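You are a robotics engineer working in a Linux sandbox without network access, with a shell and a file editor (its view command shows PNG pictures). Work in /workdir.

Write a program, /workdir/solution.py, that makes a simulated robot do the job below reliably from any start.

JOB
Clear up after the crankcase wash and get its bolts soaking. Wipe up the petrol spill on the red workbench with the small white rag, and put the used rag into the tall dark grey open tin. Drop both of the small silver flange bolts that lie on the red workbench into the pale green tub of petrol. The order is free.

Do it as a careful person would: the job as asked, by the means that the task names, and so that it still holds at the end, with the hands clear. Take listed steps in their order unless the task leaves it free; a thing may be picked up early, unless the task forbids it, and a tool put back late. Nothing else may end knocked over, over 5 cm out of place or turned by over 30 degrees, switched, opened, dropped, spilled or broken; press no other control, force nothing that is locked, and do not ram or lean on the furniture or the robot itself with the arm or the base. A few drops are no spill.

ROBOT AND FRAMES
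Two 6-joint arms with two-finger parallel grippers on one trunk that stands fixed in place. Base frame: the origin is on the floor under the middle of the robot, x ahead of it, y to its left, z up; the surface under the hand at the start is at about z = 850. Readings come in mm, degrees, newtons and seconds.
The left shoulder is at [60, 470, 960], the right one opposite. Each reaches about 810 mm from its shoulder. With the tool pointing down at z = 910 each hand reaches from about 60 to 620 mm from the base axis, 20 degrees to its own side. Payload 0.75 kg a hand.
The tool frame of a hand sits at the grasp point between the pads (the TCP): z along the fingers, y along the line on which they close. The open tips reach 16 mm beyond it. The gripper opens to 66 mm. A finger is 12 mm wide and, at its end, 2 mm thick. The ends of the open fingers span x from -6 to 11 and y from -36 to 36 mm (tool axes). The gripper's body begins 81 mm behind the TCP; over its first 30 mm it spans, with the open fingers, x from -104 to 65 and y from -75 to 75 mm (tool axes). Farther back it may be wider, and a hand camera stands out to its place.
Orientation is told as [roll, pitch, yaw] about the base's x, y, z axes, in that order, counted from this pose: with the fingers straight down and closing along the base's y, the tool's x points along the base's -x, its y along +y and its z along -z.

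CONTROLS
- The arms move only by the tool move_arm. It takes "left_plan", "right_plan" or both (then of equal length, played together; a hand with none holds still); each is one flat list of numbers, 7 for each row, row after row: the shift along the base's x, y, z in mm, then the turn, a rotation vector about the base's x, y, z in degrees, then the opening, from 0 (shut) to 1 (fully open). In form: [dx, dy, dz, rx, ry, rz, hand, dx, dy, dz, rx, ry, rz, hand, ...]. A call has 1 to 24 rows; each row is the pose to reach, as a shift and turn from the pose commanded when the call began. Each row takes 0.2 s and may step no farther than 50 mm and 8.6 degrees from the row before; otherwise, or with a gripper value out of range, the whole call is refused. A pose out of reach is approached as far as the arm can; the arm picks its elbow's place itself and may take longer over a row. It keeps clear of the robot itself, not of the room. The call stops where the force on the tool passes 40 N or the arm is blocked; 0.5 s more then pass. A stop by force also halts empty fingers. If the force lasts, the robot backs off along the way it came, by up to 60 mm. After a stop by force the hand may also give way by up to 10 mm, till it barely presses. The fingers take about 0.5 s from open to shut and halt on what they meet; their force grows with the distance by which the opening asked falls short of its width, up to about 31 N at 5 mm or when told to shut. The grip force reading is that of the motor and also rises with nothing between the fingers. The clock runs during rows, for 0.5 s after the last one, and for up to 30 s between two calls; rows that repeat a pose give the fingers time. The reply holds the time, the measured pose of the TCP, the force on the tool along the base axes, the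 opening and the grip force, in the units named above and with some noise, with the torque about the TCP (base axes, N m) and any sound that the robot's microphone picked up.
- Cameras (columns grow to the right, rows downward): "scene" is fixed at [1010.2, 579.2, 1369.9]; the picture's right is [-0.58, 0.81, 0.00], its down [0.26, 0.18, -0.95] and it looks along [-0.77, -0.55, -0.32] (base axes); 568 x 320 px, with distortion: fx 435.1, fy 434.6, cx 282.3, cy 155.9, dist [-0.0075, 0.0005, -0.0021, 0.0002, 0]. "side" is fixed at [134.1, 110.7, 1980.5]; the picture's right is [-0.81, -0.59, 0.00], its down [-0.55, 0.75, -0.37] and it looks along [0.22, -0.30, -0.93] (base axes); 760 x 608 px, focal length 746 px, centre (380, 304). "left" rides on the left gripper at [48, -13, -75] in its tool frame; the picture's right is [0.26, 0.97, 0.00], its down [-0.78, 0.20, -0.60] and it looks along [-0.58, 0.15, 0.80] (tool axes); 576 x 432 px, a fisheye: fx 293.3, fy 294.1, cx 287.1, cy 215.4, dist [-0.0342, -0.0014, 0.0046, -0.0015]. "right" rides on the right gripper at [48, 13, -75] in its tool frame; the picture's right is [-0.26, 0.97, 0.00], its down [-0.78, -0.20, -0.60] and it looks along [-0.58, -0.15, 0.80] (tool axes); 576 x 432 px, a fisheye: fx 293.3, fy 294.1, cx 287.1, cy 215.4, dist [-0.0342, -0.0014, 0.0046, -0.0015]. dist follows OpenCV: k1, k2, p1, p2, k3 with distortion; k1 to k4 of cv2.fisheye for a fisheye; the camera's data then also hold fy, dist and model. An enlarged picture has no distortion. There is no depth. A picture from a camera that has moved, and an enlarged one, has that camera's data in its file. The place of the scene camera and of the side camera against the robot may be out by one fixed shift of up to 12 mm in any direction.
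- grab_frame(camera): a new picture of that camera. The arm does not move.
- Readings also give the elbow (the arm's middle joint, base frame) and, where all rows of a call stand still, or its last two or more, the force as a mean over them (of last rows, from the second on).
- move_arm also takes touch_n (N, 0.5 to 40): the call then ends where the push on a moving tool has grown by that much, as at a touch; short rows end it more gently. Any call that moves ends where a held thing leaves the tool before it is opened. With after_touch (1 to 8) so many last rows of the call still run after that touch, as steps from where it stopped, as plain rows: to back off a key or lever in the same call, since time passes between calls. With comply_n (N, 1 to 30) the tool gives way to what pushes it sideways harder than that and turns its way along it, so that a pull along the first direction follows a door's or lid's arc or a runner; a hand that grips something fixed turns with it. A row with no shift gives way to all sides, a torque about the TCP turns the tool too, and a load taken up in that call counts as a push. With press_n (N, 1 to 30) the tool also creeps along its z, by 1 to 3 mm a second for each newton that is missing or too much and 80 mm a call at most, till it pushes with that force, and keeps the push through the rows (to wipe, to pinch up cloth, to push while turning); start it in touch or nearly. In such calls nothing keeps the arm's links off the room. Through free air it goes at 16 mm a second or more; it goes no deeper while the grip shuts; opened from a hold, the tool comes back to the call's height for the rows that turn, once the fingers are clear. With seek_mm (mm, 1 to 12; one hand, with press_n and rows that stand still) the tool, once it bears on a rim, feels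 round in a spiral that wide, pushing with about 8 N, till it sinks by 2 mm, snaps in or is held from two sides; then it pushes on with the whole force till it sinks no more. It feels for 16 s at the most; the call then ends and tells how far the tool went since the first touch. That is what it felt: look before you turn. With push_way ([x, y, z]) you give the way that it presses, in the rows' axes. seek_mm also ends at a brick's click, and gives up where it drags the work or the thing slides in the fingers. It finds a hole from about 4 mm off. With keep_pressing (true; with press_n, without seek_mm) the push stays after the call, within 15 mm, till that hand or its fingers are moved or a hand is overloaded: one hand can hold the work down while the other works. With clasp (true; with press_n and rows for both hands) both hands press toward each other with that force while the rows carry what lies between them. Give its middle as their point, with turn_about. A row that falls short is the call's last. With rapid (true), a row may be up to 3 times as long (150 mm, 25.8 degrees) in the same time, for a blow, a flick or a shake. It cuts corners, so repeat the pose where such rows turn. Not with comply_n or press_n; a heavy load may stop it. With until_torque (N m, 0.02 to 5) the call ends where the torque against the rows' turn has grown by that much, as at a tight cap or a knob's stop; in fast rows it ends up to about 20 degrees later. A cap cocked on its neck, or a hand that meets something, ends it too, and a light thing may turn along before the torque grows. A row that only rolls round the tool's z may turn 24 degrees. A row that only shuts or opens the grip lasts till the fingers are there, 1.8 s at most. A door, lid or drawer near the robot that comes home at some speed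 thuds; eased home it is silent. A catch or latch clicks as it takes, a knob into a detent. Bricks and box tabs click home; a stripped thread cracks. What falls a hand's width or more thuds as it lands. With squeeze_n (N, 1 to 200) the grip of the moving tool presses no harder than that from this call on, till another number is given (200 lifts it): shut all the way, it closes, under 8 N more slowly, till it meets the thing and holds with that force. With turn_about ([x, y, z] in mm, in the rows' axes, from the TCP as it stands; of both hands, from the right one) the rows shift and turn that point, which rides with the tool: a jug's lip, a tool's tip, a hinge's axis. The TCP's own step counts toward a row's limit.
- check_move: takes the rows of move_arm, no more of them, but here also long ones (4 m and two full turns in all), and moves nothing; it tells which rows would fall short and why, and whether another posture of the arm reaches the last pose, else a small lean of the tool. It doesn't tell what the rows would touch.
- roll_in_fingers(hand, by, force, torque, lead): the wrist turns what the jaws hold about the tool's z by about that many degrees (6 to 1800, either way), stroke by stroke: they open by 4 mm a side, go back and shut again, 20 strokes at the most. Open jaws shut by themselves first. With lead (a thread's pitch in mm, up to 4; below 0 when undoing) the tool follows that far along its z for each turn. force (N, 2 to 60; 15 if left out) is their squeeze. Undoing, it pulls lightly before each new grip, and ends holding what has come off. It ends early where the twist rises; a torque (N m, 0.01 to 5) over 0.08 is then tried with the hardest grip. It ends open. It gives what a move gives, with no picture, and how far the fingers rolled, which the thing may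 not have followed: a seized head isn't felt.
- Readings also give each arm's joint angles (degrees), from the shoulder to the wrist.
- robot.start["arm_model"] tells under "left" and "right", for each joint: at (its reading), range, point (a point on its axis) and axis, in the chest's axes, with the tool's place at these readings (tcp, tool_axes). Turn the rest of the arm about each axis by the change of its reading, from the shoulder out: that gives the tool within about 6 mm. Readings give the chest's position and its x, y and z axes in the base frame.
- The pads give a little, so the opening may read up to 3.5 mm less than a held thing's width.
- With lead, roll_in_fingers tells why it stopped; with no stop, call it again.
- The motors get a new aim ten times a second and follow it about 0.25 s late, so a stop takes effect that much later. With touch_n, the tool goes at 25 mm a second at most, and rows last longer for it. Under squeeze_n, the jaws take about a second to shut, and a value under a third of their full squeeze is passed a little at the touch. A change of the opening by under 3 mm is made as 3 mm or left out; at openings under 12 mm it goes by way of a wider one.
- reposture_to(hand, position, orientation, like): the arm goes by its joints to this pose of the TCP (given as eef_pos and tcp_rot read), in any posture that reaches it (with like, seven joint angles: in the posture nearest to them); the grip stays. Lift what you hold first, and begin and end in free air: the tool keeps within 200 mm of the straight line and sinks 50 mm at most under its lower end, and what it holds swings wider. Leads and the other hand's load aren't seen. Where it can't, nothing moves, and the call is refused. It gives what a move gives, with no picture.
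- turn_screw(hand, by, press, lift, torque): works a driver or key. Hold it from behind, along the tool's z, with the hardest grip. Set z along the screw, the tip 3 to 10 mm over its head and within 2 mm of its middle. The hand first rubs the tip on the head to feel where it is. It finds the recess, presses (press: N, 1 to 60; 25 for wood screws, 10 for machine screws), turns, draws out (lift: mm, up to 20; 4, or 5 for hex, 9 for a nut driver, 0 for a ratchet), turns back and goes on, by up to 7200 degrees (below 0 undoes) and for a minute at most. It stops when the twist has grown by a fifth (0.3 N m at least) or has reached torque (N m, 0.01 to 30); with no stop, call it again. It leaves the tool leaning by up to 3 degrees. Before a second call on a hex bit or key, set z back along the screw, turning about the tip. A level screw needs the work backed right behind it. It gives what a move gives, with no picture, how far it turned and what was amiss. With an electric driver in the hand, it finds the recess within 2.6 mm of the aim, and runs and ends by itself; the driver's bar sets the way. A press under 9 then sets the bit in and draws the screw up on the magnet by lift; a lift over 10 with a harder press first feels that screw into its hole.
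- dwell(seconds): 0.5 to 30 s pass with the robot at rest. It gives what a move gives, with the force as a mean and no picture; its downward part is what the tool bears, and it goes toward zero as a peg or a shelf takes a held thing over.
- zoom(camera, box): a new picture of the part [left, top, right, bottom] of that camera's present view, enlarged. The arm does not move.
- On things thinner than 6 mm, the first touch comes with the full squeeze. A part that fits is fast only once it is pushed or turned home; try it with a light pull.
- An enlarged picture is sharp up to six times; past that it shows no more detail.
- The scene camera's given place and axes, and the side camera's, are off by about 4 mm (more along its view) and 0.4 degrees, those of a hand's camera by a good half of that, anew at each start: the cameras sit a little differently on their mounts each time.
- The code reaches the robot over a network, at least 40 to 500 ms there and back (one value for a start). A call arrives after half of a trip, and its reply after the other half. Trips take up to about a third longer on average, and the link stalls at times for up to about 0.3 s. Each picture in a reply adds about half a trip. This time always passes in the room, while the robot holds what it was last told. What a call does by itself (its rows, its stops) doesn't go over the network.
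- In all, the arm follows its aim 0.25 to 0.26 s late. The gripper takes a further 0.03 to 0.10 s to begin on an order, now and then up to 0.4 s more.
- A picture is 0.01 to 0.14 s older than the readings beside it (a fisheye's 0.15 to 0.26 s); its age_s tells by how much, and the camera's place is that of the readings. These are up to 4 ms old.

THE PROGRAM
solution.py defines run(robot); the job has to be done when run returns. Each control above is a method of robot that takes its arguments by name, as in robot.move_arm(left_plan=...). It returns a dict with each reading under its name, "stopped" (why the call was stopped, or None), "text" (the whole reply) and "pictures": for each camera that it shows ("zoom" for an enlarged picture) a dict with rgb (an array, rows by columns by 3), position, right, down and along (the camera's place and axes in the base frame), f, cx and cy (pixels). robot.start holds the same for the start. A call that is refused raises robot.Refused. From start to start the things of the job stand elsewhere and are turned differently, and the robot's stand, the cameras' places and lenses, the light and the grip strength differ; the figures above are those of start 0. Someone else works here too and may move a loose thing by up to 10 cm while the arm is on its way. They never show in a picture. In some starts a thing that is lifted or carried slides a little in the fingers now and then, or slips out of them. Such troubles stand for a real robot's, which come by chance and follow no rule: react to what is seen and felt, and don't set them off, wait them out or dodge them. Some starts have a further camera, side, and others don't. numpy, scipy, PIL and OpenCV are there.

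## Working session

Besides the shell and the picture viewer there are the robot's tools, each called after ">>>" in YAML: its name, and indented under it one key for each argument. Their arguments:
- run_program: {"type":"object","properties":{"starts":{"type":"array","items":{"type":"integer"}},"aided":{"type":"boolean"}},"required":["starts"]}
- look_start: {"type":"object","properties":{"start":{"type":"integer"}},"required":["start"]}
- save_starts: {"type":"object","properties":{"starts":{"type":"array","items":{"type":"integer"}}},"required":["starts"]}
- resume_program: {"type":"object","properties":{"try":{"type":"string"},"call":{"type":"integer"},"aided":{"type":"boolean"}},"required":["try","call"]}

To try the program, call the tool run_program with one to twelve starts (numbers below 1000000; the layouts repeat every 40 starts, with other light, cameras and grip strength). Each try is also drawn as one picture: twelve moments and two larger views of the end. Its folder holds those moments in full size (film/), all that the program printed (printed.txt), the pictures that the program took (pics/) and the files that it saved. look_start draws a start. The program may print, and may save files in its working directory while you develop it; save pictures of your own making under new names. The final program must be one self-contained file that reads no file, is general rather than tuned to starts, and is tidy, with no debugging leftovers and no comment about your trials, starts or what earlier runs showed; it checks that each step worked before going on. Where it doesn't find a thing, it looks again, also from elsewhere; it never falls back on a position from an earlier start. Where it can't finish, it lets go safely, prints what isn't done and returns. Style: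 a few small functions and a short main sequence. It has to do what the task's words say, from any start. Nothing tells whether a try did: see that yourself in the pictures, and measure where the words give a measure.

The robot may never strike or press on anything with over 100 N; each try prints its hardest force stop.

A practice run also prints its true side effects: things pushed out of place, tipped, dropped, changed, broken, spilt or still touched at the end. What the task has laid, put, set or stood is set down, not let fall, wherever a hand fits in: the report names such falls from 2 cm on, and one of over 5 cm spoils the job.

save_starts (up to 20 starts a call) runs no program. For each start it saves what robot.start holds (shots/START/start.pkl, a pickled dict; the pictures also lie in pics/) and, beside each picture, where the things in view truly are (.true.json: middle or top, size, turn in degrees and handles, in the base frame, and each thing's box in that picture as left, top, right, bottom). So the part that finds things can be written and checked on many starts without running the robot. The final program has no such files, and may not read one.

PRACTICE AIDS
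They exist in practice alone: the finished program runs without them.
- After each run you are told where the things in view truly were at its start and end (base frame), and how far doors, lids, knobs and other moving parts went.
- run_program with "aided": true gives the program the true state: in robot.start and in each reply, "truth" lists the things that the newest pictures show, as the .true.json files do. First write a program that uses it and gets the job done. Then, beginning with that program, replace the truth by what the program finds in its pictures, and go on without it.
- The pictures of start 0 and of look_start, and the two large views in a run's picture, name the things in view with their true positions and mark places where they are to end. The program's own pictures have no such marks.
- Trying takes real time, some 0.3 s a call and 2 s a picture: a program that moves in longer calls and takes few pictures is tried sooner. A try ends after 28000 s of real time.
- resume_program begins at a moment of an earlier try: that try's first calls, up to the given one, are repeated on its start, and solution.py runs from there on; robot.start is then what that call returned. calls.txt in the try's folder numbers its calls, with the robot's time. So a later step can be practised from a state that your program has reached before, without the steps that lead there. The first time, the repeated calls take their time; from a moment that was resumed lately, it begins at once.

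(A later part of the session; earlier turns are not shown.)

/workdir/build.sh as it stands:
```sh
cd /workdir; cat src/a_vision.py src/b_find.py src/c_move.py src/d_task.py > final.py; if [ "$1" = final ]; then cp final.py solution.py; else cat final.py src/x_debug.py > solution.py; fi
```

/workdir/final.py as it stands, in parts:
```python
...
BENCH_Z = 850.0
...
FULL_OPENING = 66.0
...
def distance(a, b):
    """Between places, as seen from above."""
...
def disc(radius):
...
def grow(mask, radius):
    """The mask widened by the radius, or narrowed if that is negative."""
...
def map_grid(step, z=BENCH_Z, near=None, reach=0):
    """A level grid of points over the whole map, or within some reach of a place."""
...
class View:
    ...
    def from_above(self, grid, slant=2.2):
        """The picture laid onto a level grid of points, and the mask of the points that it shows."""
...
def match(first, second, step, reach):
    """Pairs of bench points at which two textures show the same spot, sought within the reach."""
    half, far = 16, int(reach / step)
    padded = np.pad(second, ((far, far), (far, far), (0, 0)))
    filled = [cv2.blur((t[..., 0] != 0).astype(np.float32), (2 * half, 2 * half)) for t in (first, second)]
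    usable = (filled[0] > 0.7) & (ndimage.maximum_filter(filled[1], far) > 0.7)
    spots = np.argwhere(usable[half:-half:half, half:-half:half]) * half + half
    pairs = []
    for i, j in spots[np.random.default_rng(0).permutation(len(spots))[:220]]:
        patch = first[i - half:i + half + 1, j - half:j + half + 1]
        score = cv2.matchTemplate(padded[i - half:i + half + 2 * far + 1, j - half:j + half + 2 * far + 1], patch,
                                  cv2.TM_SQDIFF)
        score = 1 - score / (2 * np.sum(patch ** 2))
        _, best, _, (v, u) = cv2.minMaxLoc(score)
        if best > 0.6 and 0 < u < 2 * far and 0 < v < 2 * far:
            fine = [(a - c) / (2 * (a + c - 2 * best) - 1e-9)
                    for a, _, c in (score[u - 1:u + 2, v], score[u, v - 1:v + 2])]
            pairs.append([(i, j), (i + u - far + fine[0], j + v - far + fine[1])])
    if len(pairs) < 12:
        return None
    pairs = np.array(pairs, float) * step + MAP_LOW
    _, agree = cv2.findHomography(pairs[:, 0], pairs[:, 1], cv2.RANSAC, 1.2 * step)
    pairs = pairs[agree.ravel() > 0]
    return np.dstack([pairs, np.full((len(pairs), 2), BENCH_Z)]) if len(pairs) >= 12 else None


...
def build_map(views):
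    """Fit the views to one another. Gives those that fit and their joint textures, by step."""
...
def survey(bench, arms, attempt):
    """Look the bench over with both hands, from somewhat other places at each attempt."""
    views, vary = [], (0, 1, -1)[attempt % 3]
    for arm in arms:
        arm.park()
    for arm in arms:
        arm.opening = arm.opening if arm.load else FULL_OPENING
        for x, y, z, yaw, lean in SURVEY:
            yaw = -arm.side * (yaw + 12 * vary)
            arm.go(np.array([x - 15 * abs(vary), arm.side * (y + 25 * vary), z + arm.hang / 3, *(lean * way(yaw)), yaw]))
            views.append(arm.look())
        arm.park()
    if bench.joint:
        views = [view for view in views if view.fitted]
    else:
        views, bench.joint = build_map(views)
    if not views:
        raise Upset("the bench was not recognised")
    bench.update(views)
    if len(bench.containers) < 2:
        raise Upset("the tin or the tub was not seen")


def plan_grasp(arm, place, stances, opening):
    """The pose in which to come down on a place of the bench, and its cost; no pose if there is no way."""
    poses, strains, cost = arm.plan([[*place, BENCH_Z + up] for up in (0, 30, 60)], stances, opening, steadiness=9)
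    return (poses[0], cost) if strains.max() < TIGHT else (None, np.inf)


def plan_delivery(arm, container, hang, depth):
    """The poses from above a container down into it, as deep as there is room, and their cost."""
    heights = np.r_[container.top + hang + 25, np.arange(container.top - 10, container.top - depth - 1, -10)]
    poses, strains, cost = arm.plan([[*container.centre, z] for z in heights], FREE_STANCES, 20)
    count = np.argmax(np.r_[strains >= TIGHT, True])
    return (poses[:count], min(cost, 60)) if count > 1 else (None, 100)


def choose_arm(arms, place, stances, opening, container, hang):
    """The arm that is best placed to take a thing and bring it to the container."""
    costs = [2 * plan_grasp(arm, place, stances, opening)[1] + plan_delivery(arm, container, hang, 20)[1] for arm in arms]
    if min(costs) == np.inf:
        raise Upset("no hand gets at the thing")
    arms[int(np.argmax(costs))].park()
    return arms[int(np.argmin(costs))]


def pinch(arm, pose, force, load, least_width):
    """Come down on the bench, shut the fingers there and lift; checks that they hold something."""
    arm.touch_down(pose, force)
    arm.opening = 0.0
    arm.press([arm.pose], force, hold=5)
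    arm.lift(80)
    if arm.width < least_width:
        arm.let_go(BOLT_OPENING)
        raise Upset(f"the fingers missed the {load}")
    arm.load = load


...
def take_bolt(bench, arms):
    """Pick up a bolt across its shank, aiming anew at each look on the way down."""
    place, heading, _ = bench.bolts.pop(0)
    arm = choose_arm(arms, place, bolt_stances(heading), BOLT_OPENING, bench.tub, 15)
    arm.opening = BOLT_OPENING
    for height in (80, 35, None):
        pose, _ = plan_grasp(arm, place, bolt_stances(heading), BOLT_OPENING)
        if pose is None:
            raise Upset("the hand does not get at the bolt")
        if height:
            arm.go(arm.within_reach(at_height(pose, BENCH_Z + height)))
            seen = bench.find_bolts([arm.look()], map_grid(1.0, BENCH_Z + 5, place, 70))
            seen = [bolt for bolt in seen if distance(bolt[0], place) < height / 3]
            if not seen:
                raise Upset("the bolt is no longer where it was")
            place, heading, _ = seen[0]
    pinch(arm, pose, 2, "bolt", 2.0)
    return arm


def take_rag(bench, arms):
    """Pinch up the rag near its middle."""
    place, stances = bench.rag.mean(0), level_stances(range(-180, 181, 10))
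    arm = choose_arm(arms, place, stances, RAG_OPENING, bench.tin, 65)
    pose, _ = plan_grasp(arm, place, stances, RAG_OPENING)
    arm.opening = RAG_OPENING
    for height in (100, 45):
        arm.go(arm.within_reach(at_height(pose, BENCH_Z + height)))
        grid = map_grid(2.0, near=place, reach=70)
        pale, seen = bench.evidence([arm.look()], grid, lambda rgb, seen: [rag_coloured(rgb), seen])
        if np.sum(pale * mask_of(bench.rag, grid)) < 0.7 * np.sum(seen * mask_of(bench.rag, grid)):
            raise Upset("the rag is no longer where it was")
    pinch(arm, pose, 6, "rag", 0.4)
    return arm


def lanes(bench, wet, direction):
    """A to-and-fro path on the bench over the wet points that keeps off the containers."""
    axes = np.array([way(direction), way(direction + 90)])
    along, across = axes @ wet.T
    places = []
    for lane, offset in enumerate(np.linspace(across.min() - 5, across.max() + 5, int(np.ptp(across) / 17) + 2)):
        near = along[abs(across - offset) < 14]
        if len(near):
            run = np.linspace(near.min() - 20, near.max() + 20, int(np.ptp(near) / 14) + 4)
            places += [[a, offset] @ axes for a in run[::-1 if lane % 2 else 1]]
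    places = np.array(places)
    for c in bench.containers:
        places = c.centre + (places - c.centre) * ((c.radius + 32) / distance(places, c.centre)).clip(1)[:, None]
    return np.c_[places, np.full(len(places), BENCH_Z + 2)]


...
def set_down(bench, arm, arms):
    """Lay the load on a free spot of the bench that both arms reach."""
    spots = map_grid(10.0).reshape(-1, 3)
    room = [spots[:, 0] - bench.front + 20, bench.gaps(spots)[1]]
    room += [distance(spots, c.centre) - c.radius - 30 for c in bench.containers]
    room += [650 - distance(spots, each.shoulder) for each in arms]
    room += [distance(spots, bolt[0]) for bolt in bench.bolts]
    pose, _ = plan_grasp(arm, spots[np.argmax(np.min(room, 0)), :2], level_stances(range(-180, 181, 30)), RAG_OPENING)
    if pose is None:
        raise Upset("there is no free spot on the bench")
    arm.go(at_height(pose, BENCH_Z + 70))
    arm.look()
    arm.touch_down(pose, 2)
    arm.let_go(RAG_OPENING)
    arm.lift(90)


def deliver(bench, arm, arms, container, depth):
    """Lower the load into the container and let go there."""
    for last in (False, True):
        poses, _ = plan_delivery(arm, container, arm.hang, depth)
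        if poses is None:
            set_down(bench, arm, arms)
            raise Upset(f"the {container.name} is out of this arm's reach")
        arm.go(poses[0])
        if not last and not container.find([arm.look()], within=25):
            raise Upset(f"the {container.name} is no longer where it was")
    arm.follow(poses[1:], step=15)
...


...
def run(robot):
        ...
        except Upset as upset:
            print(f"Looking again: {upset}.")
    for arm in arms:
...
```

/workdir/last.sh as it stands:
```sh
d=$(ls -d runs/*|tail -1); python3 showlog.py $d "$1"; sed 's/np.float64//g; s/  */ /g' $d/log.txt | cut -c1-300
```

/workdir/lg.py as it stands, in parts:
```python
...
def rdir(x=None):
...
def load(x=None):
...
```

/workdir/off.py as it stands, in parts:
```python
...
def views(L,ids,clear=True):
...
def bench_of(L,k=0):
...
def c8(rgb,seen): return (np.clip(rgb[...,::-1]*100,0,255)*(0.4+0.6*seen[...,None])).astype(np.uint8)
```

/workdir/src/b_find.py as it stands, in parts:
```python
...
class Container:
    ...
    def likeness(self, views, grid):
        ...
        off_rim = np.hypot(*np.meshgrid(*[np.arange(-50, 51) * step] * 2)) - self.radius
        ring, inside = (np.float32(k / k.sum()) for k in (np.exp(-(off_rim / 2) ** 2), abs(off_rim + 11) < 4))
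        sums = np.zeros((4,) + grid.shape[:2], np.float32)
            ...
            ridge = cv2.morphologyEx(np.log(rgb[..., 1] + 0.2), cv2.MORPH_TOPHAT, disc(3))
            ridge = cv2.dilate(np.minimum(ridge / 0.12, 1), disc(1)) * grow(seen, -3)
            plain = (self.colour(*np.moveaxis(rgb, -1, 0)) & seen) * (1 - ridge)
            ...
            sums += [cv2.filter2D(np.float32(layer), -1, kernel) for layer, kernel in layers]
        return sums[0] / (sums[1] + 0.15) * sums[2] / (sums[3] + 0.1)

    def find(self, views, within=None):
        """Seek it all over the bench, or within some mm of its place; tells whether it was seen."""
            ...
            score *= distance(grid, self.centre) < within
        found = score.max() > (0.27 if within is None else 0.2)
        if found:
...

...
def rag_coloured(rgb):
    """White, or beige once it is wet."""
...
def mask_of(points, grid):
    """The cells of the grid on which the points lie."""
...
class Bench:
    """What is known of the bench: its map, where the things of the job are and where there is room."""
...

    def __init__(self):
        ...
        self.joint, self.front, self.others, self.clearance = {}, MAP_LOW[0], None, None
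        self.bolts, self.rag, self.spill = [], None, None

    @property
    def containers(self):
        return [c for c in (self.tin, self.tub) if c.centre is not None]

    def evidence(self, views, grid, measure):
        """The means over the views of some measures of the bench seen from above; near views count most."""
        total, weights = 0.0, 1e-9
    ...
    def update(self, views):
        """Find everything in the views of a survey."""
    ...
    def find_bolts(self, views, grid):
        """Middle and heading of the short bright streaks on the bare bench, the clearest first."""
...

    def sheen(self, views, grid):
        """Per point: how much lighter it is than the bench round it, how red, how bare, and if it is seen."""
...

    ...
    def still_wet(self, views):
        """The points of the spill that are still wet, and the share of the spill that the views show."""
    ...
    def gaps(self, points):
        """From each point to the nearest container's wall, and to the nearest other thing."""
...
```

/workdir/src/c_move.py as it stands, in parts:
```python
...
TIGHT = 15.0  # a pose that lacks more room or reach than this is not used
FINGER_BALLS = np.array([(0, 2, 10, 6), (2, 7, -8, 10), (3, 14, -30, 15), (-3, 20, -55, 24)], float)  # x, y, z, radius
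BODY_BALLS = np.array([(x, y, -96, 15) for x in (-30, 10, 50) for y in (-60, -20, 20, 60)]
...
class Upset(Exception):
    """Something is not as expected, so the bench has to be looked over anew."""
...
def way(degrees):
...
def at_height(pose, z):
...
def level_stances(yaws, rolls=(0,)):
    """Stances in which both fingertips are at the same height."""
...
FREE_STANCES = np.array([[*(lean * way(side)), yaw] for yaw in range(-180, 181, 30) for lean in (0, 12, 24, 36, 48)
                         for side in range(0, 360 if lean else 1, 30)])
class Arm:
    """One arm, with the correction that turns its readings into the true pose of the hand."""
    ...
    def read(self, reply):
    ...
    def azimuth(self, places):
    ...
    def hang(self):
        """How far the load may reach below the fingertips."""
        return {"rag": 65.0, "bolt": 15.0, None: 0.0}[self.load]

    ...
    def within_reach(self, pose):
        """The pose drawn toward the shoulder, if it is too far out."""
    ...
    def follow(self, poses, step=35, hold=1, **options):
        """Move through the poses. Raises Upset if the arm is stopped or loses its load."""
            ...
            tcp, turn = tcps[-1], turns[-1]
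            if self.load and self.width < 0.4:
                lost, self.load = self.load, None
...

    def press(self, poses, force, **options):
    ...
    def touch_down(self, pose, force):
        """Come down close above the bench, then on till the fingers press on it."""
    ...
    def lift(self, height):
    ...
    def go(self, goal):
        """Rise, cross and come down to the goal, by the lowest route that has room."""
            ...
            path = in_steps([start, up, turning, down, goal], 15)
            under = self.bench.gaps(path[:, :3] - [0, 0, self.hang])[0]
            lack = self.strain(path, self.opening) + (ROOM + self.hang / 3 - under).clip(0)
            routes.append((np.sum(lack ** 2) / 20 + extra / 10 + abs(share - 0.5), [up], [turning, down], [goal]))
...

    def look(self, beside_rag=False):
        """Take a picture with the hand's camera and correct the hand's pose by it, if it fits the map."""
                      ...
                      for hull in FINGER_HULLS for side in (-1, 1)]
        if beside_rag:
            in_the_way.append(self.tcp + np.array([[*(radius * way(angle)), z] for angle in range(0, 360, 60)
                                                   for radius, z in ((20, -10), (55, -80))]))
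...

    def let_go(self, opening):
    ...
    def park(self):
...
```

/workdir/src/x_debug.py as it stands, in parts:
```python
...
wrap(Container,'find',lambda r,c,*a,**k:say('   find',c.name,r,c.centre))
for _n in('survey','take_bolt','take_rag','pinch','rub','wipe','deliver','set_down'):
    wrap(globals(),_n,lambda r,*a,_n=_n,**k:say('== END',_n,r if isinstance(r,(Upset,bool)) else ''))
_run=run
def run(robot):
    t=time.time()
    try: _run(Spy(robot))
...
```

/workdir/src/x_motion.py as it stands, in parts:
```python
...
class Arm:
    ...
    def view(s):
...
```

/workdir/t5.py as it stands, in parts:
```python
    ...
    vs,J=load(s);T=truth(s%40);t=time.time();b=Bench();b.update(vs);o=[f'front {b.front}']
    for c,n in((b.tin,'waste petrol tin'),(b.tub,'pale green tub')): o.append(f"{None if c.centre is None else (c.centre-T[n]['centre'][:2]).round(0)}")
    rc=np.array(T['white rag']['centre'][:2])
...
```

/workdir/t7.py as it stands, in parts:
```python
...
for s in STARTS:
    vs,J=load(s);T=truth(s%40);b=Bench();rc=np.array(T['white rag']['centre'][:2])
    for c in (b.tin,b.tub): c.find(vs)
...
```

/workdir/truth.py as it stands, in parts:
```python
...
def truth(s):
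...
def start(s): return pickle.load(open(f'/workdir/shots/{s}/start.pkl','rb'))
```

```bash
cd /workdir; cat > t9.py <<'E'
from off import *
import re
ims=[];r2=[];r3=[]
for s in sys.argv[1:]:
    L=load(s);b=bench_of(L);txt=open(rdir(s)+'/log.txt').read()
    ids=[int(m) for m in re.findall(r'look (\d+) [^\n]*\n(?:[^\n]*TRUTH[^\n]*\n)*   like tin [^\n]*\n   find tin [^\n]*\n(?!   like tub)',txt)]
    last=L['surveys'][-1][0]-1
    for i in (ids[0],ids[0]+1 if L['pics'][ids[0]+1]['load'] is None else ids[-1]+1):
        ims.append(lab(cv2.resize(L['pics'][i]['pic']['rgb'][:,:,::-1],(432,324)),f'{s}:{i}'))
    v,=views(L,ids[:1]);g=map_grid(0.6,b.tin.top,b.tin.centre,97);ims.append(c8(*v.from_above(g,3.)))
    grid=map_grid(0.7,near=b.spill.mean(0),reach=113)
    for k in (0,-1):
        e=b.evidence(views(L,L['surveys'][k]),grid,lambda rgb,seen:np.moveaxis(rgb,-1,0));ims.append(c8(np.moveaxis(e,0,-1),np.ones(e.shape[1:])))
cv2.imwrite('v/a.jpg',np.vstack([np.hstack([cv2.resize(x,(x.shape[1]*324//x.shape[0] if x.shape[1]>400 else 324,324)) for x in ims[i:i+5]]) for i in range(0,len(ims),5)]),[1,88])
E
python3 t9.py 3 7 11 14
```

```text
(no output)
```

View /workdir/v/a.jpg

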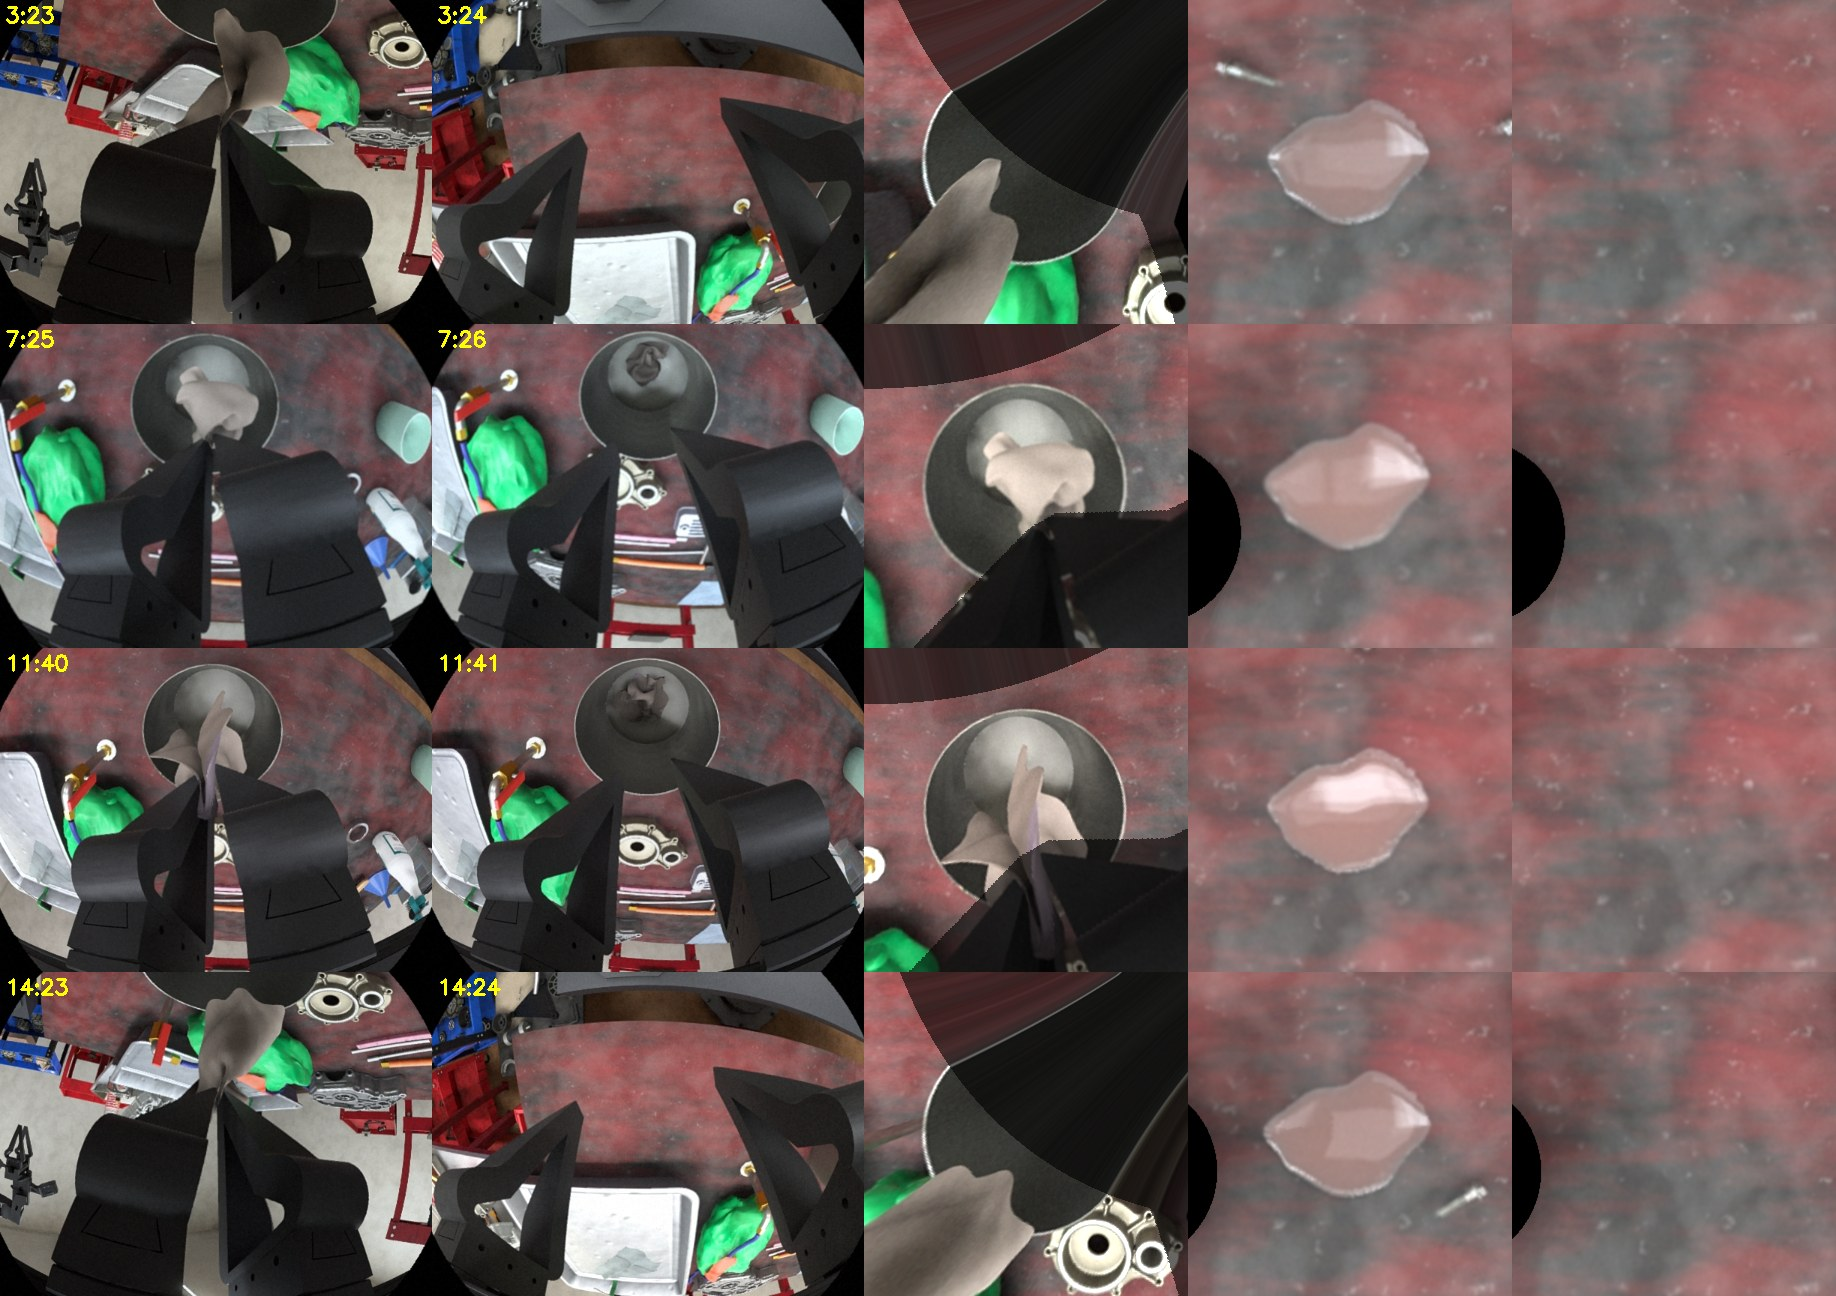

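```bash
cd /workdir; cat > t10.py <<'E'
from off import *
import re,glob
def like(self,views,grid,lo,sc,reg,band,mode):
    step = grid[1, 0, 0] - grid[0, 0, 0]
    off_rim = np.hypot(*np.meshgrid(*[np.arange(-50, 51) * step] * 2)) - self.radius
    ring, inside = (np.float32(k / k.sum()) for k in (np.exp(-(off_rim / 2) ** 2), abs(off_rim + band) < 4))
    sums = np.zeros((4,) + grid.shape[:2], np.float32)
    for rgb,seen in views:
        ridge = cv2.morphologyEx(np.log(rgb[..., 1] + 0.2), cv2.MORPH_TOPHAT, disc(3))
        ridge = cv2.dilate(np.clip((ridge-lo) / sc,0, 1), disc(1)) * grow(seen, -3)
        plain = (self.colour(*np.moveaxis(rgb, -1, 0)) & seen) * (1 - ridge)
        layers = (ridge, ring), (seen, ring), (plain, inside), (seen, inside)
        sums += [cv2.filter2D(np.float32(layer), -1, kernel) for layer, kernel in layers]
    return (sums[0] / (sums[1] + reg))**mode * sums[2] / (sums[3] + reg)
cases=[]
for d in sorted(glob.glob('runs/009*')+glob.glob('runs/010*')):
    L=load(d);b=bench_of(L);txt=open(d+'/log.txt').read()
    for c in (b.tin,b.tub):
        g=map_grid(1.5,c.top);cases.append(('S'+c.name,c,g,[v.from_above(g,3.) for v in views(L,L['surveys'][0])]))
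        ids=[int(m) for m in re.findall(r'look (\d+) [^\n]*\n   like '+c.name+r' [^\n]*\n   find [^\n]*\n(?!   like tub)',txt)]
        g=map_grid(1.5,c.top,c.centre,180)
        for i in ids[:2]: cases.append(('C'+c.name,c,g,[v.from_above(g,3.) for v in views(L,[i],c.name=='tub')]))
for P in [(0,.12,.12,11,1),(0.04,.1,.12,11,1),(0.06,.1,.12,11,1),(0.04,.1,.05,11,1),(0.06,.1,.08,10,1),(0.08,.1,.08,10,1),(0.06,.15,.08,10,1)]:
    R={}
    for n,c,g,vs in cases:
        s=like(c,vs,g,*P);d=distance(g,c.centre);near=np.where(d<20,s,0);k=np.unravel_index(near.argmax(),s.shape)
        R.setdefault(n,[]).append((s[k],s[(d>20)&((d<125)|(n[0]=='S'))].max(),d[k]))
    print(P,' | '.join(f'{n} true {np.min(np.array(r)[:,0]):.2f} false {np.max(np.array(r)[:,1]):.2f} off {np.max(np.array(r)[:,2]):.0f}' for n,r in R.items()))
print(np.round(R['Ctin'],2).tolist())
E
python3 t10.py
```

```text
(0, 0.12, 0.12, 11, 1) Stin true 0.50 false 0.28 off 0 | Ctin true 0.19 false 0.18 off 3 | Stub true 0.48 false 0.15 off 0 | Ctub true 0.31 false 0.17 off 2
(0.04, 0.1, 0.12, 11, 1) Stin true 0.67 false 0.23 off 0 | Ctin true 0.25 false 0.21 off 2 | Stub true 0.45 false 0.09 off 0 | Ctub true 0.36 false 0.15 off 2
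(0.06, 0.1, 0.12, 11, 1) Stin true 0.72 false 0.22 off 0 | Ctin true 0.27 false 0.20 off 2 | Stub true 0.40 false 0.07 off 0 | Ctub true 0.35 false 0.13 off 2
(0.04, 0.1, 0.05, 11, 1) Stin true 0.69 false 0.25 off 0 | Ctin true 0.31 false 0.27 off 2 | Stub true 0.46 false 0.09 off 0 | Ctub true 0.43 false 0.22 off 2
(0.06, 0.1, 0.08, 10, 1) Stin true 0.72 false 0.23 off 0 | Ctin true 0.31 false 0.22 off 2 | Stub true 0.41 false 0.07 off 0 | Ctub true 0.38 false 0.16 off 2
(0.08, 0.1, 0.08, 10, 1) Stin true 0.72 false 0.22 off 0 | Ctin true 0.32 false 0.21 off 2 | Stub true 0.36 false 0.06 off 0 | Ctub true 0.36 false 0.15 off 2
(0.06, 0.15, 0.08, 10, 1) Stin true 0.71 false 0.22 off 0 | Ctin true 0.31 false 0.21 off 2 | Stub true 0.35 false 0.06 off 0 | Ctub true 0.34 false 0.15 off 2
[[0.5, 0.07, 1.5], [0.5, 0.07, 1.5], [0.43, 0.09, 1.5], [0.31, 0.21, 0.0], [0.34, 0.2, 2.12], [0.39, 0.14, 0.0], [0.43, 0.14, 2.12], [0.57, 0.1, 1.5]]
```

```bash
cd /workdir; cat > sub.py <<'E'
def sub(f,pairs):
    s=open(f).read()
    for a,b in pairs:
        assert s.count(a)==1,(f,a,s.count(a))
        s=s.replace(a,b)
    open(f,'w').write(s)
E
python3 - <<'E'
from sub import sub
sub('src/a_vision.py',[
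('''    _, agree = cv2.findHomography(pairs[:, 0], pairs[:, 1], cv2.RANSAC, 1.2 * step)
    pairs = pairs[agree.ravel() > 0]
    return np.dstack([pairs, np.full((len(pairs), 2), BENCH_Z)]) if len(pairs) >= 12 else None
''','''    warp, agree = cv2.findHomography(pairs[:, 0], pairs[:, 1], cv2.RANSAC, 1.2 * step)
    if warp is None or agree.sum() < 12:
        return None
    return np.dstack([pairs, np.full((len(pairs), 2), BENCH_Z)])[agree.ravel() > 0]
''')])
sub('src/b_find.py',[
('abs(off_rim + 11) < 4','abs(off_rim + 10) < 4'),
('np.minimum(ridge / 0.12, 1)','np.clip((ridge - 0.05) / 0.1, 0, 1)'),
('sums[0] / (sums[1] + 0.15) * sums[2] / (sums[3] + 0.1)','sums[0] / (sums[1] + 0.08) * sums[2] / (sums[3] + 0.08)'),
('(0.27 if within is None else 0.2)','(0.27 if within is None else 0.22)'),
])
sub('src/c_move.py',[
('def look(self, beside_rag=False):','def look(self, mask_rag=True):'),
('        if beside_rag:\n','        if self.load == "rag" and mask_rag:\n'),
('{"rag": 65.0, "bolt": 15.0, None: 0.0}[self.load]','HANG[self.load]'),
('FINGER_BALLS = np','HANG = {"rag": 70.0, "bolt": 22.0, None: 0.0}  # how far a load may reach below the fingertips\nFINGER_BALLS = np'),
('''    @property
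    def hang(self):
        """How far the load may reach below the fingertips."""
        return HANG[self.load]

''',''),
('[0, 0, self.hang]','[0, 0, HANG[self.load]]'),
('ROOM + self.hang / 3','ROOM + HANG[self.load] / 3'),
])
E
cat > src/d_task.py <<'E'


# ---------------------------------------------------------------- skills

SURVEY = [(290, 400, 1104, 0, 10), (280, 130, 1094, 20, 10), (390, 160, 1074, 15, 0),  # x, y, z, yaw, lean; left arm
          (350, 140, 1074, 75, 8), (370, 310, 1094, 75, 12), (350, 470, 1104, 75, 12)]
OPENING = {"bolt": 28.0, "rag": 40.0}
RAG_STANCES = level_stances(range(-180, 181, 10))


def survey(bench, arms):
    """Look the bench over with both hands, from somewhat other places each time, and find everything."""
    views, vary = [], (0, 1, -1)[bench.surveys % 3]
    bench.surveys += 1
    for arm in arms:
        if not arm.load and arm.opening == 0:
            arm.let_go(OPENING["bolt"])
        arm.park()
    for arm in arms:
        arm.opening = 0.0 if arm.load else FULL_OPENING
        for x, y, z, yaw, lean in SURVEY:
            yaw = -arm.side * (yaw + 12 * vary)
            arm.go(np.r_[x - 15 * abs(vary), arm.side * (y + 25 * vary), z + HANG[arm.load] / 2, lean * way(yaw), yaw])
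            views.append(arm.look())
        arm.park()
    if bench.joint:
        views = [view for view in views if view.fitted]
    else:
        views, bench.joint = build_map(views)
    if not views:
        raise Upset("the bench was not recognised")
    bench.update(views)
    if len(bench.containers) < 2:
        raise Upset("the tin or the tub was not seen")
    if any(arm.load for arm in arms):  # the load itself shows in the pictures
        bench.bolts, bench.rag = [], None


def plan_landing(arm, place, stances, opening):
    """The pose in which to come down on a place of the bench, and its cost; no pose if there is no way."""
    poses, strains, cost = arm.plan([[*place, BENCH_Z + up] for up in (0, 30, 60)], stances, opening, steadiness=9)
    return (poses[0], cost) if strains.max() < TIGHT else (None, np.inf)


def plan_delivery(arm, container, load):
    """The poses from above a container down into it, as deep as there is room, and their cost."""
    heights = np.r_[container.top + HANG[load] + 22, np.arange(container.top - 10, BENCH_Z + 60, -10)[:6]]
    poses, strains, cost = arm.plan([[*container.centre, z] for z in heights], FREE_STANCES, 20)
    count = np.argmax(np.r_[strains >= TIGHT, True])
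    return (poses[:count], min(cost, 40)) if count > 1 else (None, np.inf)


def choose_arm(arms, cost_to_take, cost_to_bring):
    """The arm that is best placed to take a thing and bring it where it is needed; the other one parks."""
    costs = [2 * cost_to_take(arm) + min(cost_to_bring(arm), 100) for arm in arms]
    if min(costs) == np.inf:
        raise Upset("no hand gets at the thing")
    arms[1 - int(np.argmin(costs))].park()
    return arms[int(np.argmin(costs))]


def pinch(arm, pose, force, load):
    """Come down on the bench, shut the fingers there and lift; checks that they hold something."""
    arm.touch_down(pose, force)
    arm.opening = 0.0
    arm.press([arm.pose], force, hold=5)
    arm.lift(80)
    if arm.width < EMPTY:
        raise Upset(f"the fingers missed the {load}")
    arm.load = load


def take_bolt(bench, arms):
    """Pick up a bolt across its shank, aiming anew at each look on the way down."""
    def plan(arm):
        return plan_landing(arm, place, level_stances(heading + np.arange(-360, 361, 180), (0, -6, 6)), OPENING["bolt"])

    if not bench.bolts:
        raise Upset("a bolt was not seen")
    place, heading, _ = bench.bolts.pop(0)
    arm = choose_arm(arms, lambda arm: plan(arm)[1], lambda arm: plan_delivery(arm, bench.tub, "bolt")[1])
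    arm.opening, pose = OPENING["bolt"], plan(arm)[0]
    for height in (80, 35):
        arm.go(arm.within_reach(at_height(pose, BENCH_Z + height)))
        seen = bench.find_bolts([arm.look()], map_grid(1.0, BENCH_Z + 5, place, 70))
        seen = [bolt for bolt in seen if distance(bolt[0], place) < height / 3]
        if not seen:
            raise Upset("the bolt is no longer where it was")
        place, heading, _ = seen[0]
        pose = plan(arm)[0]
        if pose is None:
            raise Upset("the hand does not get at the bolt")
    pinch(arm, pose, 2, "bolt")
    return arm


def take_rag(bench, arms, cost_to_bring):
    """Pinch up the rag at its middle, or somewhat nearer if that is hard to reach."""
    def plan(arm):
        nearer = -way(arm.azimuth(middle)) * np.sqrt(len(bench.rag)) / 4
        plans = [plan_landing(arm, middle + n * nearer, RAG_STANCES, OPENING["rag"]) for n in range(3)]
        return min(((pose, cost + 5 * n) for n, (pose, cost) in enumerate(plans)), key=lambda plan: plan[1])

    if bench.rag is None:
        raise Upset("the rag was not seen")
    middle = bench.rag.mean(0)
    arm = choose_arm(arms, lambda arm: plan(arm)[1], cost_to_bring)
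    arm.opening, pose = OPENING["rag"], plan(arm)[0]
    for height in (100, 45):
        arm.go(arm.within_reach(at_height(pose, BENCH_Z + height)))
        if not bench.rag_in_place(arm.look()):
            raise Upset("the rag is no longer where it was")
    pinch(arm, pose, 6, "rag")
    bench.rag = None
    return arm


def set_down(bench, arms, arm):
    """Lay the load on a free spot of the bench that both arms reach."""
    spots = map_grid(10.0).reshape(-1, 3)
    room = [spots[:, 0] - bench.front + 20, bench.gaps(spots)[1]]
    room += [distance(spots, container.centre) - container.radius - 30 for container in bench.containers]
    room += [650 - distance(spots, each.shoulder) for each in arms]
    room += [distance(spots, bolt[0]) for bolt in bench.bolts]
    pose, _ = plan_landing(arm, spots[np.argmax(np.min(room, 0)), :2], RAG_STANCES, OPENING[arm.load])
    if pose is None:
        raise Upset("there is no free spot on the bench")
    arm.go(at_height(pose, BENCH_Z + 70))
    arm.look()
    arm.touch_down(pose, 2)
    arm.let_go(OPENING[arm.load])
    arm.lift(90)


def deliver(bench, arms, arm, container):
    """Lower the load into the container and let go there, or leave it for the other arm."""
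    for checked in (False, True):
        poses, _ = plan_delivery(arm, container, arm.load)
        if poses is None:
            set_down(bench, arms, arm)
            raise Upset(f"the {container.name} is out of this arm's reach")
        arm.go(poses[0])
        if not checked and not container.find([arm.look(mask_rag=False)], within=25):
            raise Upset(f"the {container.name} is no longer where it was")
    arm.follow(poses[1:], step=15)
    arm.let_go(26.0)
    arm.follow(poses[-2::-1], step=15)


def lanes(bench, wet, direction):
    """A to-and-fro path on the bench over the wet points that keeps off the containers."""
    axes = np.array([way(direction), way(direction + 90)])
    along, across = axes @ wet.T
    places = []
    for lane, offset in enumerate(np.linspace(across.min() - 5, across.max() + 5, int(np.ptp(across) / 17) + 2)):
        near = along[abs(across - offset) < 14]
        if len(near):
            stops = np.linspace(near.min() - 20, near.max() + 20, int(np.ptp(near) / 14) + 4)
            places += [[stop, offset] @ axes for stop in stops[::-1 if lane % 2 else 1]]
    places = np.array(places)
    for c in bench.containers:
        places = c.centre + (places - c.centre) * ((c.radius + 32) / distance(places, c.centre)).clip(1)[:, None]
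    return np.c_[places, np.full(len(places), BENCH_Z + 2)]


def rub(bench, arms, arm, wet, direction):
    """Press the rag on the bench and pass it once over the wet points, or leave it for the other arm."""
    poses, strains, _ = arm.plan(lanes(bench, wet, direction), FREE_STANCES, 3)
    if np.mean(strains < TIGHT) < 0.6:
        set_down(bench, arms, arm)
        raise Upset("the spill is out of this arm's reach")
    poses = poses[strains < TIGHT]
    arm.go(at_height(poses[0], BENCH_Z + 70))
    arm.look()
    arm.touch_down(poses[0], 3)
    arm.press([at_height(pose, arm.pose[2]) for pose in poses], 3, step=18)
    arm.lift(100)


def wet_points(bench, arm):
    """Look at the spill past the hanging rag, from as many sides as it takes; gives what is still wet."""
    middle, views = bench.spill.mean(0), []
    plans = [arm.plan([[*(middle - 140 * way(yaw + 97 * arm.side)), BENCH_Z + 125]], level_stances([yaw]), 3)
             for yaw in range(-180, 181, 30)]
    for poses, strains, _ in sorted(plans, key=lambda plan: plan[2])[:4]:
        if strains[0] < TIGHT:
            arm.go(poses[0])
            views.append(arm.look())
            wet, share = bench.still_wet(views)
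            if share > 0.95 or len(wet):
                return wet
    raise Upset("the place of the spill could not be seen")


# ---------------------------------------------------------------- the job

class Job:
    """The steps of the job and how far they have got. A step that is done does nothing."""

    def __init__(self, robot):
        self.bench = Bench()
        self.arms = [Arm(robot, self.bench, name) for name in ("right", "left")]
        self.up_to_date = False
        self.soaked, self.rubs, self.wiped, self.binned = 0, 0, False, False

    def holder(self, load):
        return next((arm for arm in self.arms if arm.load == load), None)

    def attempt(self, step):
        """Try a step a few times, looking the bench over after each upset; if it fails, lay the load down."""
        for action in [step] * 5 + [self.empty_hands] * 2:
            try:
                if not self.up_to_date:
                    survey(self.bench, self.arms)
                    self.up_to_date = True
                return action()
            except Upset as upset:
                print(f"Looking again: {upset}.")
                self.up_to_date = False

    def empty_hands(self):
        for arm in self.arms:
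            if arm.load:
                set_down(self.bench, self.arms, arm)
                self.up_to_date = False

    def soak_bolts(self):
        while self.soaked < 2:
            deliver(self.bench, self.arms, self.holder("bolt") or take_bolt(self.bench, self.arms), self.bench.tub)
            self.soaked += 1

    def wipe_spill(self):
        """Two passes over the whole spill, then more over whatever is left of it."""
        bench = self.bench
        if self.wiped or self.binned:
            return
        if bench.spill is None:
            raise Upset("the spill was not seen")
        arm = self.holder("rag") or take_rag(
            bench, self.arms, lambda arm: 3 * plan_landing(arm, bench.spill.mean(0), FREE_STANCES, 3)[1])
        while not self.wiped and self.rubs < 9:
            wet = bench.spill if self.rubs < 2 else wet_points(bench, arm)
            self.wiped = not len(wet)
            if not self.wiped:
                rub(bench, self.arms, arm, wet, (0, 90, 45, 135)[self.rubs % 4])
                self.rubs += 1

    def bin_rag(self):
        bench = self.bench
        if self.rubs and not self.binned:
            arm = self.holder("rag") or take_rag(bench, self.arms, lambda arm: plan_delivery(arm, bench.tin, "rag")[1])
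            deliver(bench, self.arms, arm, bench.tin)
            self.binned = True
        self.up_to_date = False

    def review(self):
        """Whatever still lies on the bench is not done, whatever the fingers felt."""
        self.soaked = min(self.soaked, max(2 - sum(score > 0.42 for _, _, score in self.bench.bolts), 0))
        self.binned &= self.bench.rag is None

    def finish(self):
        for arm in self.arms:
            arm.park()
        left = [text for text, done in ((f"{2 - self.soaked} bolt(s) not in the tub", self.soaked == 2),
                                        ("the spill is not wiped up", self.wiped),
                                        ("the rag is not in the tin", self.binned)) if not done]
        print("Not done: " + "; ".join(left) + "." if left else "All done.")


def run(robot):
    job = Job(robot)
    for _ in range(2):
        for step in (job.soak_bolts, job.wipe_spill, job.bin_rag, job.review):
            job.attempt(step)
        if job.soaked == 2 and job.binned:
            break
    job.finish()
E
python3 - <<'E'
from sub import sub
sub('src/b_find.py',[
('''        self.bolts, self.rag, self.spill = [], None, None
''','''        self.bolts, self.rag, self.spill, self.surveys = [], None, None, 0
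'''),
('''    def sheen(self, views, grid):''','''    def rag_in_place(self, view):
        """Whether most of what the view shows of the rag's place is still pale."""
        grid = map_grid(2.0, near=self.rag.mean(0), reach=70)
        pale, seen = self.evidence([view], grid, lambda rgb, seen: [rag_coloured(rgb), seen]) * mask_of(self.rag, grid)
        return pale.sum() >= 0.7 * seen.sum()

    def sheen(self, views, grid):''')])
sub('src/c_move.py',[
('self.width < 0.4','self.width < EMPTY'),
('FINGER_BALLS = np','EMPTY = 0.4  # shut fingers that read less than this hold nothing\nFINGER_BALLS = np'),
])
sub('src/x_debug.py',[
("'rub','wipe','deliver'","'rub','deliver'"),
("_run=run\n","""#HOOK
_run=run
"""),
])
E
cat > fake.py <<'E'
# offline planner check with true places
import sys,time
from truth import *
exec(open('final.py').read())
class R: pass
Arm.park=lambda s:None
for s in range(20):
    T=truth(s);r=R();r.start=start(s);b=Bench();t=time.time()
    b.tin.centre=np.array(T['waste petrol tin']['centre'][:2]);b.tub.centre=np.array(T['pale green tub']['centre'][:2])
    arms=[Arm(r,b,n) for n in('right','left')];o=[]
    f=lambda p:'None' if p is None else str(np.round(p[2:]).astype(int).tolist()).replace(' ','')
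    for n in T:
        if 'bolt' in n:
            p=np.array(T[n]['centre'][:2]);pl=lambda a:plan_landing(a,p,level_stances(T[n]['yaw']+np.arange(-360,361,180),(0,-6,6)),28);a=choose_arm(arms,lambda a:pl(a)[1],lambda a:plan_delivery(a,b.tub,'bolt')[1])
            g=pl(a)[0];d=plan_delivery(a,b.tub,'bolt')[0];o.append(f"B {a.name[0]} {f(g)} {'RELAY' if d is None else f(d[-1])}")
    p=np.array(T['white rag']['centre'][:2]);a=arms[int(p[1]>50)]
    d=plan_delivery(a,b.tin,'rag')[0];o.append(f"R {[round(plan_landing(a,p-n*11*way(a.azimuth(p)),RAG_STANCES,40)[1],1) for n in range(3)]} {'RELAY' if d is None else f(d[-1])}".replace('np.float64',''))
    print(s,' | '.join(o))
E
bash build.sh; python3 fake.py
```

```text
0 B r [850,-2,-4,64] [915,-12,-21,60] | B r [850,-3,5,27] [915,-12,-21,60] | R [(6.2), (5.2), (4.5)] [950,0,0,30]
1 B l [850,0,0,-53] [915,-6,10,-60] | B l [850,1,8,-150] [915,-6,10,-60] | R [(7.4), (6.4), (5.7)] [950,0,0,0]
2 B l [850,-12,10,-18] [915,0,0,-60] | B l [850,1,35,78] [915,0,0,-60] | R [(9.5), (8.3), (7.6)] [950,0,0,30]
3 B l [850,3,-16,-59] [915,0,0,-30] | B l [850,0,0,-109] [915,0,0,-30] | R [(6.9), (6.3), (5.3)] [990,-24,42,-60]
4 B l [850,0,0,-10] [915,0,0,0] | B l [850,1,12,-128] [915,0,0,0] | R [(6.9), (6.3), (5.3)] [950,-6,10,-60]
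5 B l [850,0,0,-14] [915,0,0,0] | B l [850,0,0,5] [915,0,0,0] | R [(6.9), (6.3), (5.3)] [950,-6,10,-60]
6 B l [850,0,0,20] [915,0,0,0] | B l [850,-6,0,-90] [915,0,0,0] | R [(6.9), (6.3), (5.3)] [960,-12,21,-60]
7 B l [850,0,0,-69] [915,0,0,-60] | B r [850,0,0,94] [925,-12,-21,60] | R [(11.1), (9.8), (8.1)] [950,0,0,30]
8 B l [850,0,0,-10] [915,0,0,-30] | B l [850,0,0,-45] [915,0,0,-30] | R [(6.9), (6.3), (5.3)] [980,-18,31,-60]
9 B l [850,-14,-9,-126] [915,0,0,-30] | B l [850,2,5,-108] [915,0,0,-30] | R [(9.5), (8.3), (7.6)] [950,0,0,0]
10 B l [850,-14,6,-25] [915,0,0,-60] | B r [850,-7,4,18] RELAY | R [(9.5), (8.3), (7.6)] [950,0,0,30]
11 B r [850,0,0,27] RELAY | B l [850,-4,-7,-68] [915,0,0,-60] | R [(14.0), (11.6), (10.2)] [950,0,0,30]
12 B l [850,0,0,-90] [915,0,0,0] | B l [850,-16,14,-24] [915,0,0,0] | R [(6.8), (6.3), (5.3)] [950,-6,10,-60]
13 B l [850,-8,-2,-115] [915,0,0,-60] | B r [850,0,0,-39] [915,-12,-21,60] | R [(9.4), (8.2), (7.6)] [950,0,0,0]
14 B l [850,0,0,-54] [915,0,0,-30] | B l [850,0,0,29] [915,0,0,-30] | R [(6.9), (6.3), (5.3)] [970,-12,21,-60]
15 B l [850,0,0,-4] [915,0,0,-60] | B l [850,2,35,-103] [915,0,0,-60] | R [(9.5), (8.3), (7.6)] [950,0,0,0]
16 B l [850,-7,-3,-29] [915,-6,10,-60] | B l [850,-2,6,19] [915,-6,10,-60] | R [(7.4), (6.4), (5.7)] [950,0,0,0]
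17 B l [850,40,7,2] [915,0,0,-30] | B l [850,11,-23,-52] [915,0,0,-30] | R [(6.9), (6.3), (5.3)] [970,-12,21,-60]
18 B l [850,0,0,33] [915,0,0,-30] | B l [850,-20,7,-4] [915,0,0,-30] | R [(6.9), (6.3), (5.3)] [980,-18,31,-60]
19 B l [850,0,0,-148] [915,0,0,-60] | B r [850,0,0,43] [925,-12,-21,60] | R [(6.2), (5.2), (4.5)] [950,0,0,30]
```

```bash
cd /workdir && wc -l src/*.py && cat build.sh
```

```text
  217 src/a_vision.py
  226 src/b_find.py
  198 src/c_move.py
  277 src/d_task.py
   57 src/x_debug.py
   52 src/x_motion.py
 1027 total
cd /workdir; cat src/a_vision.py src/b_find.py src/c_move.py src/d_task.py > final.py; if [ "$1" = final ]; then cp final.py solution.py; else cat final.py src/x_debug.py > solution.py; fi
```

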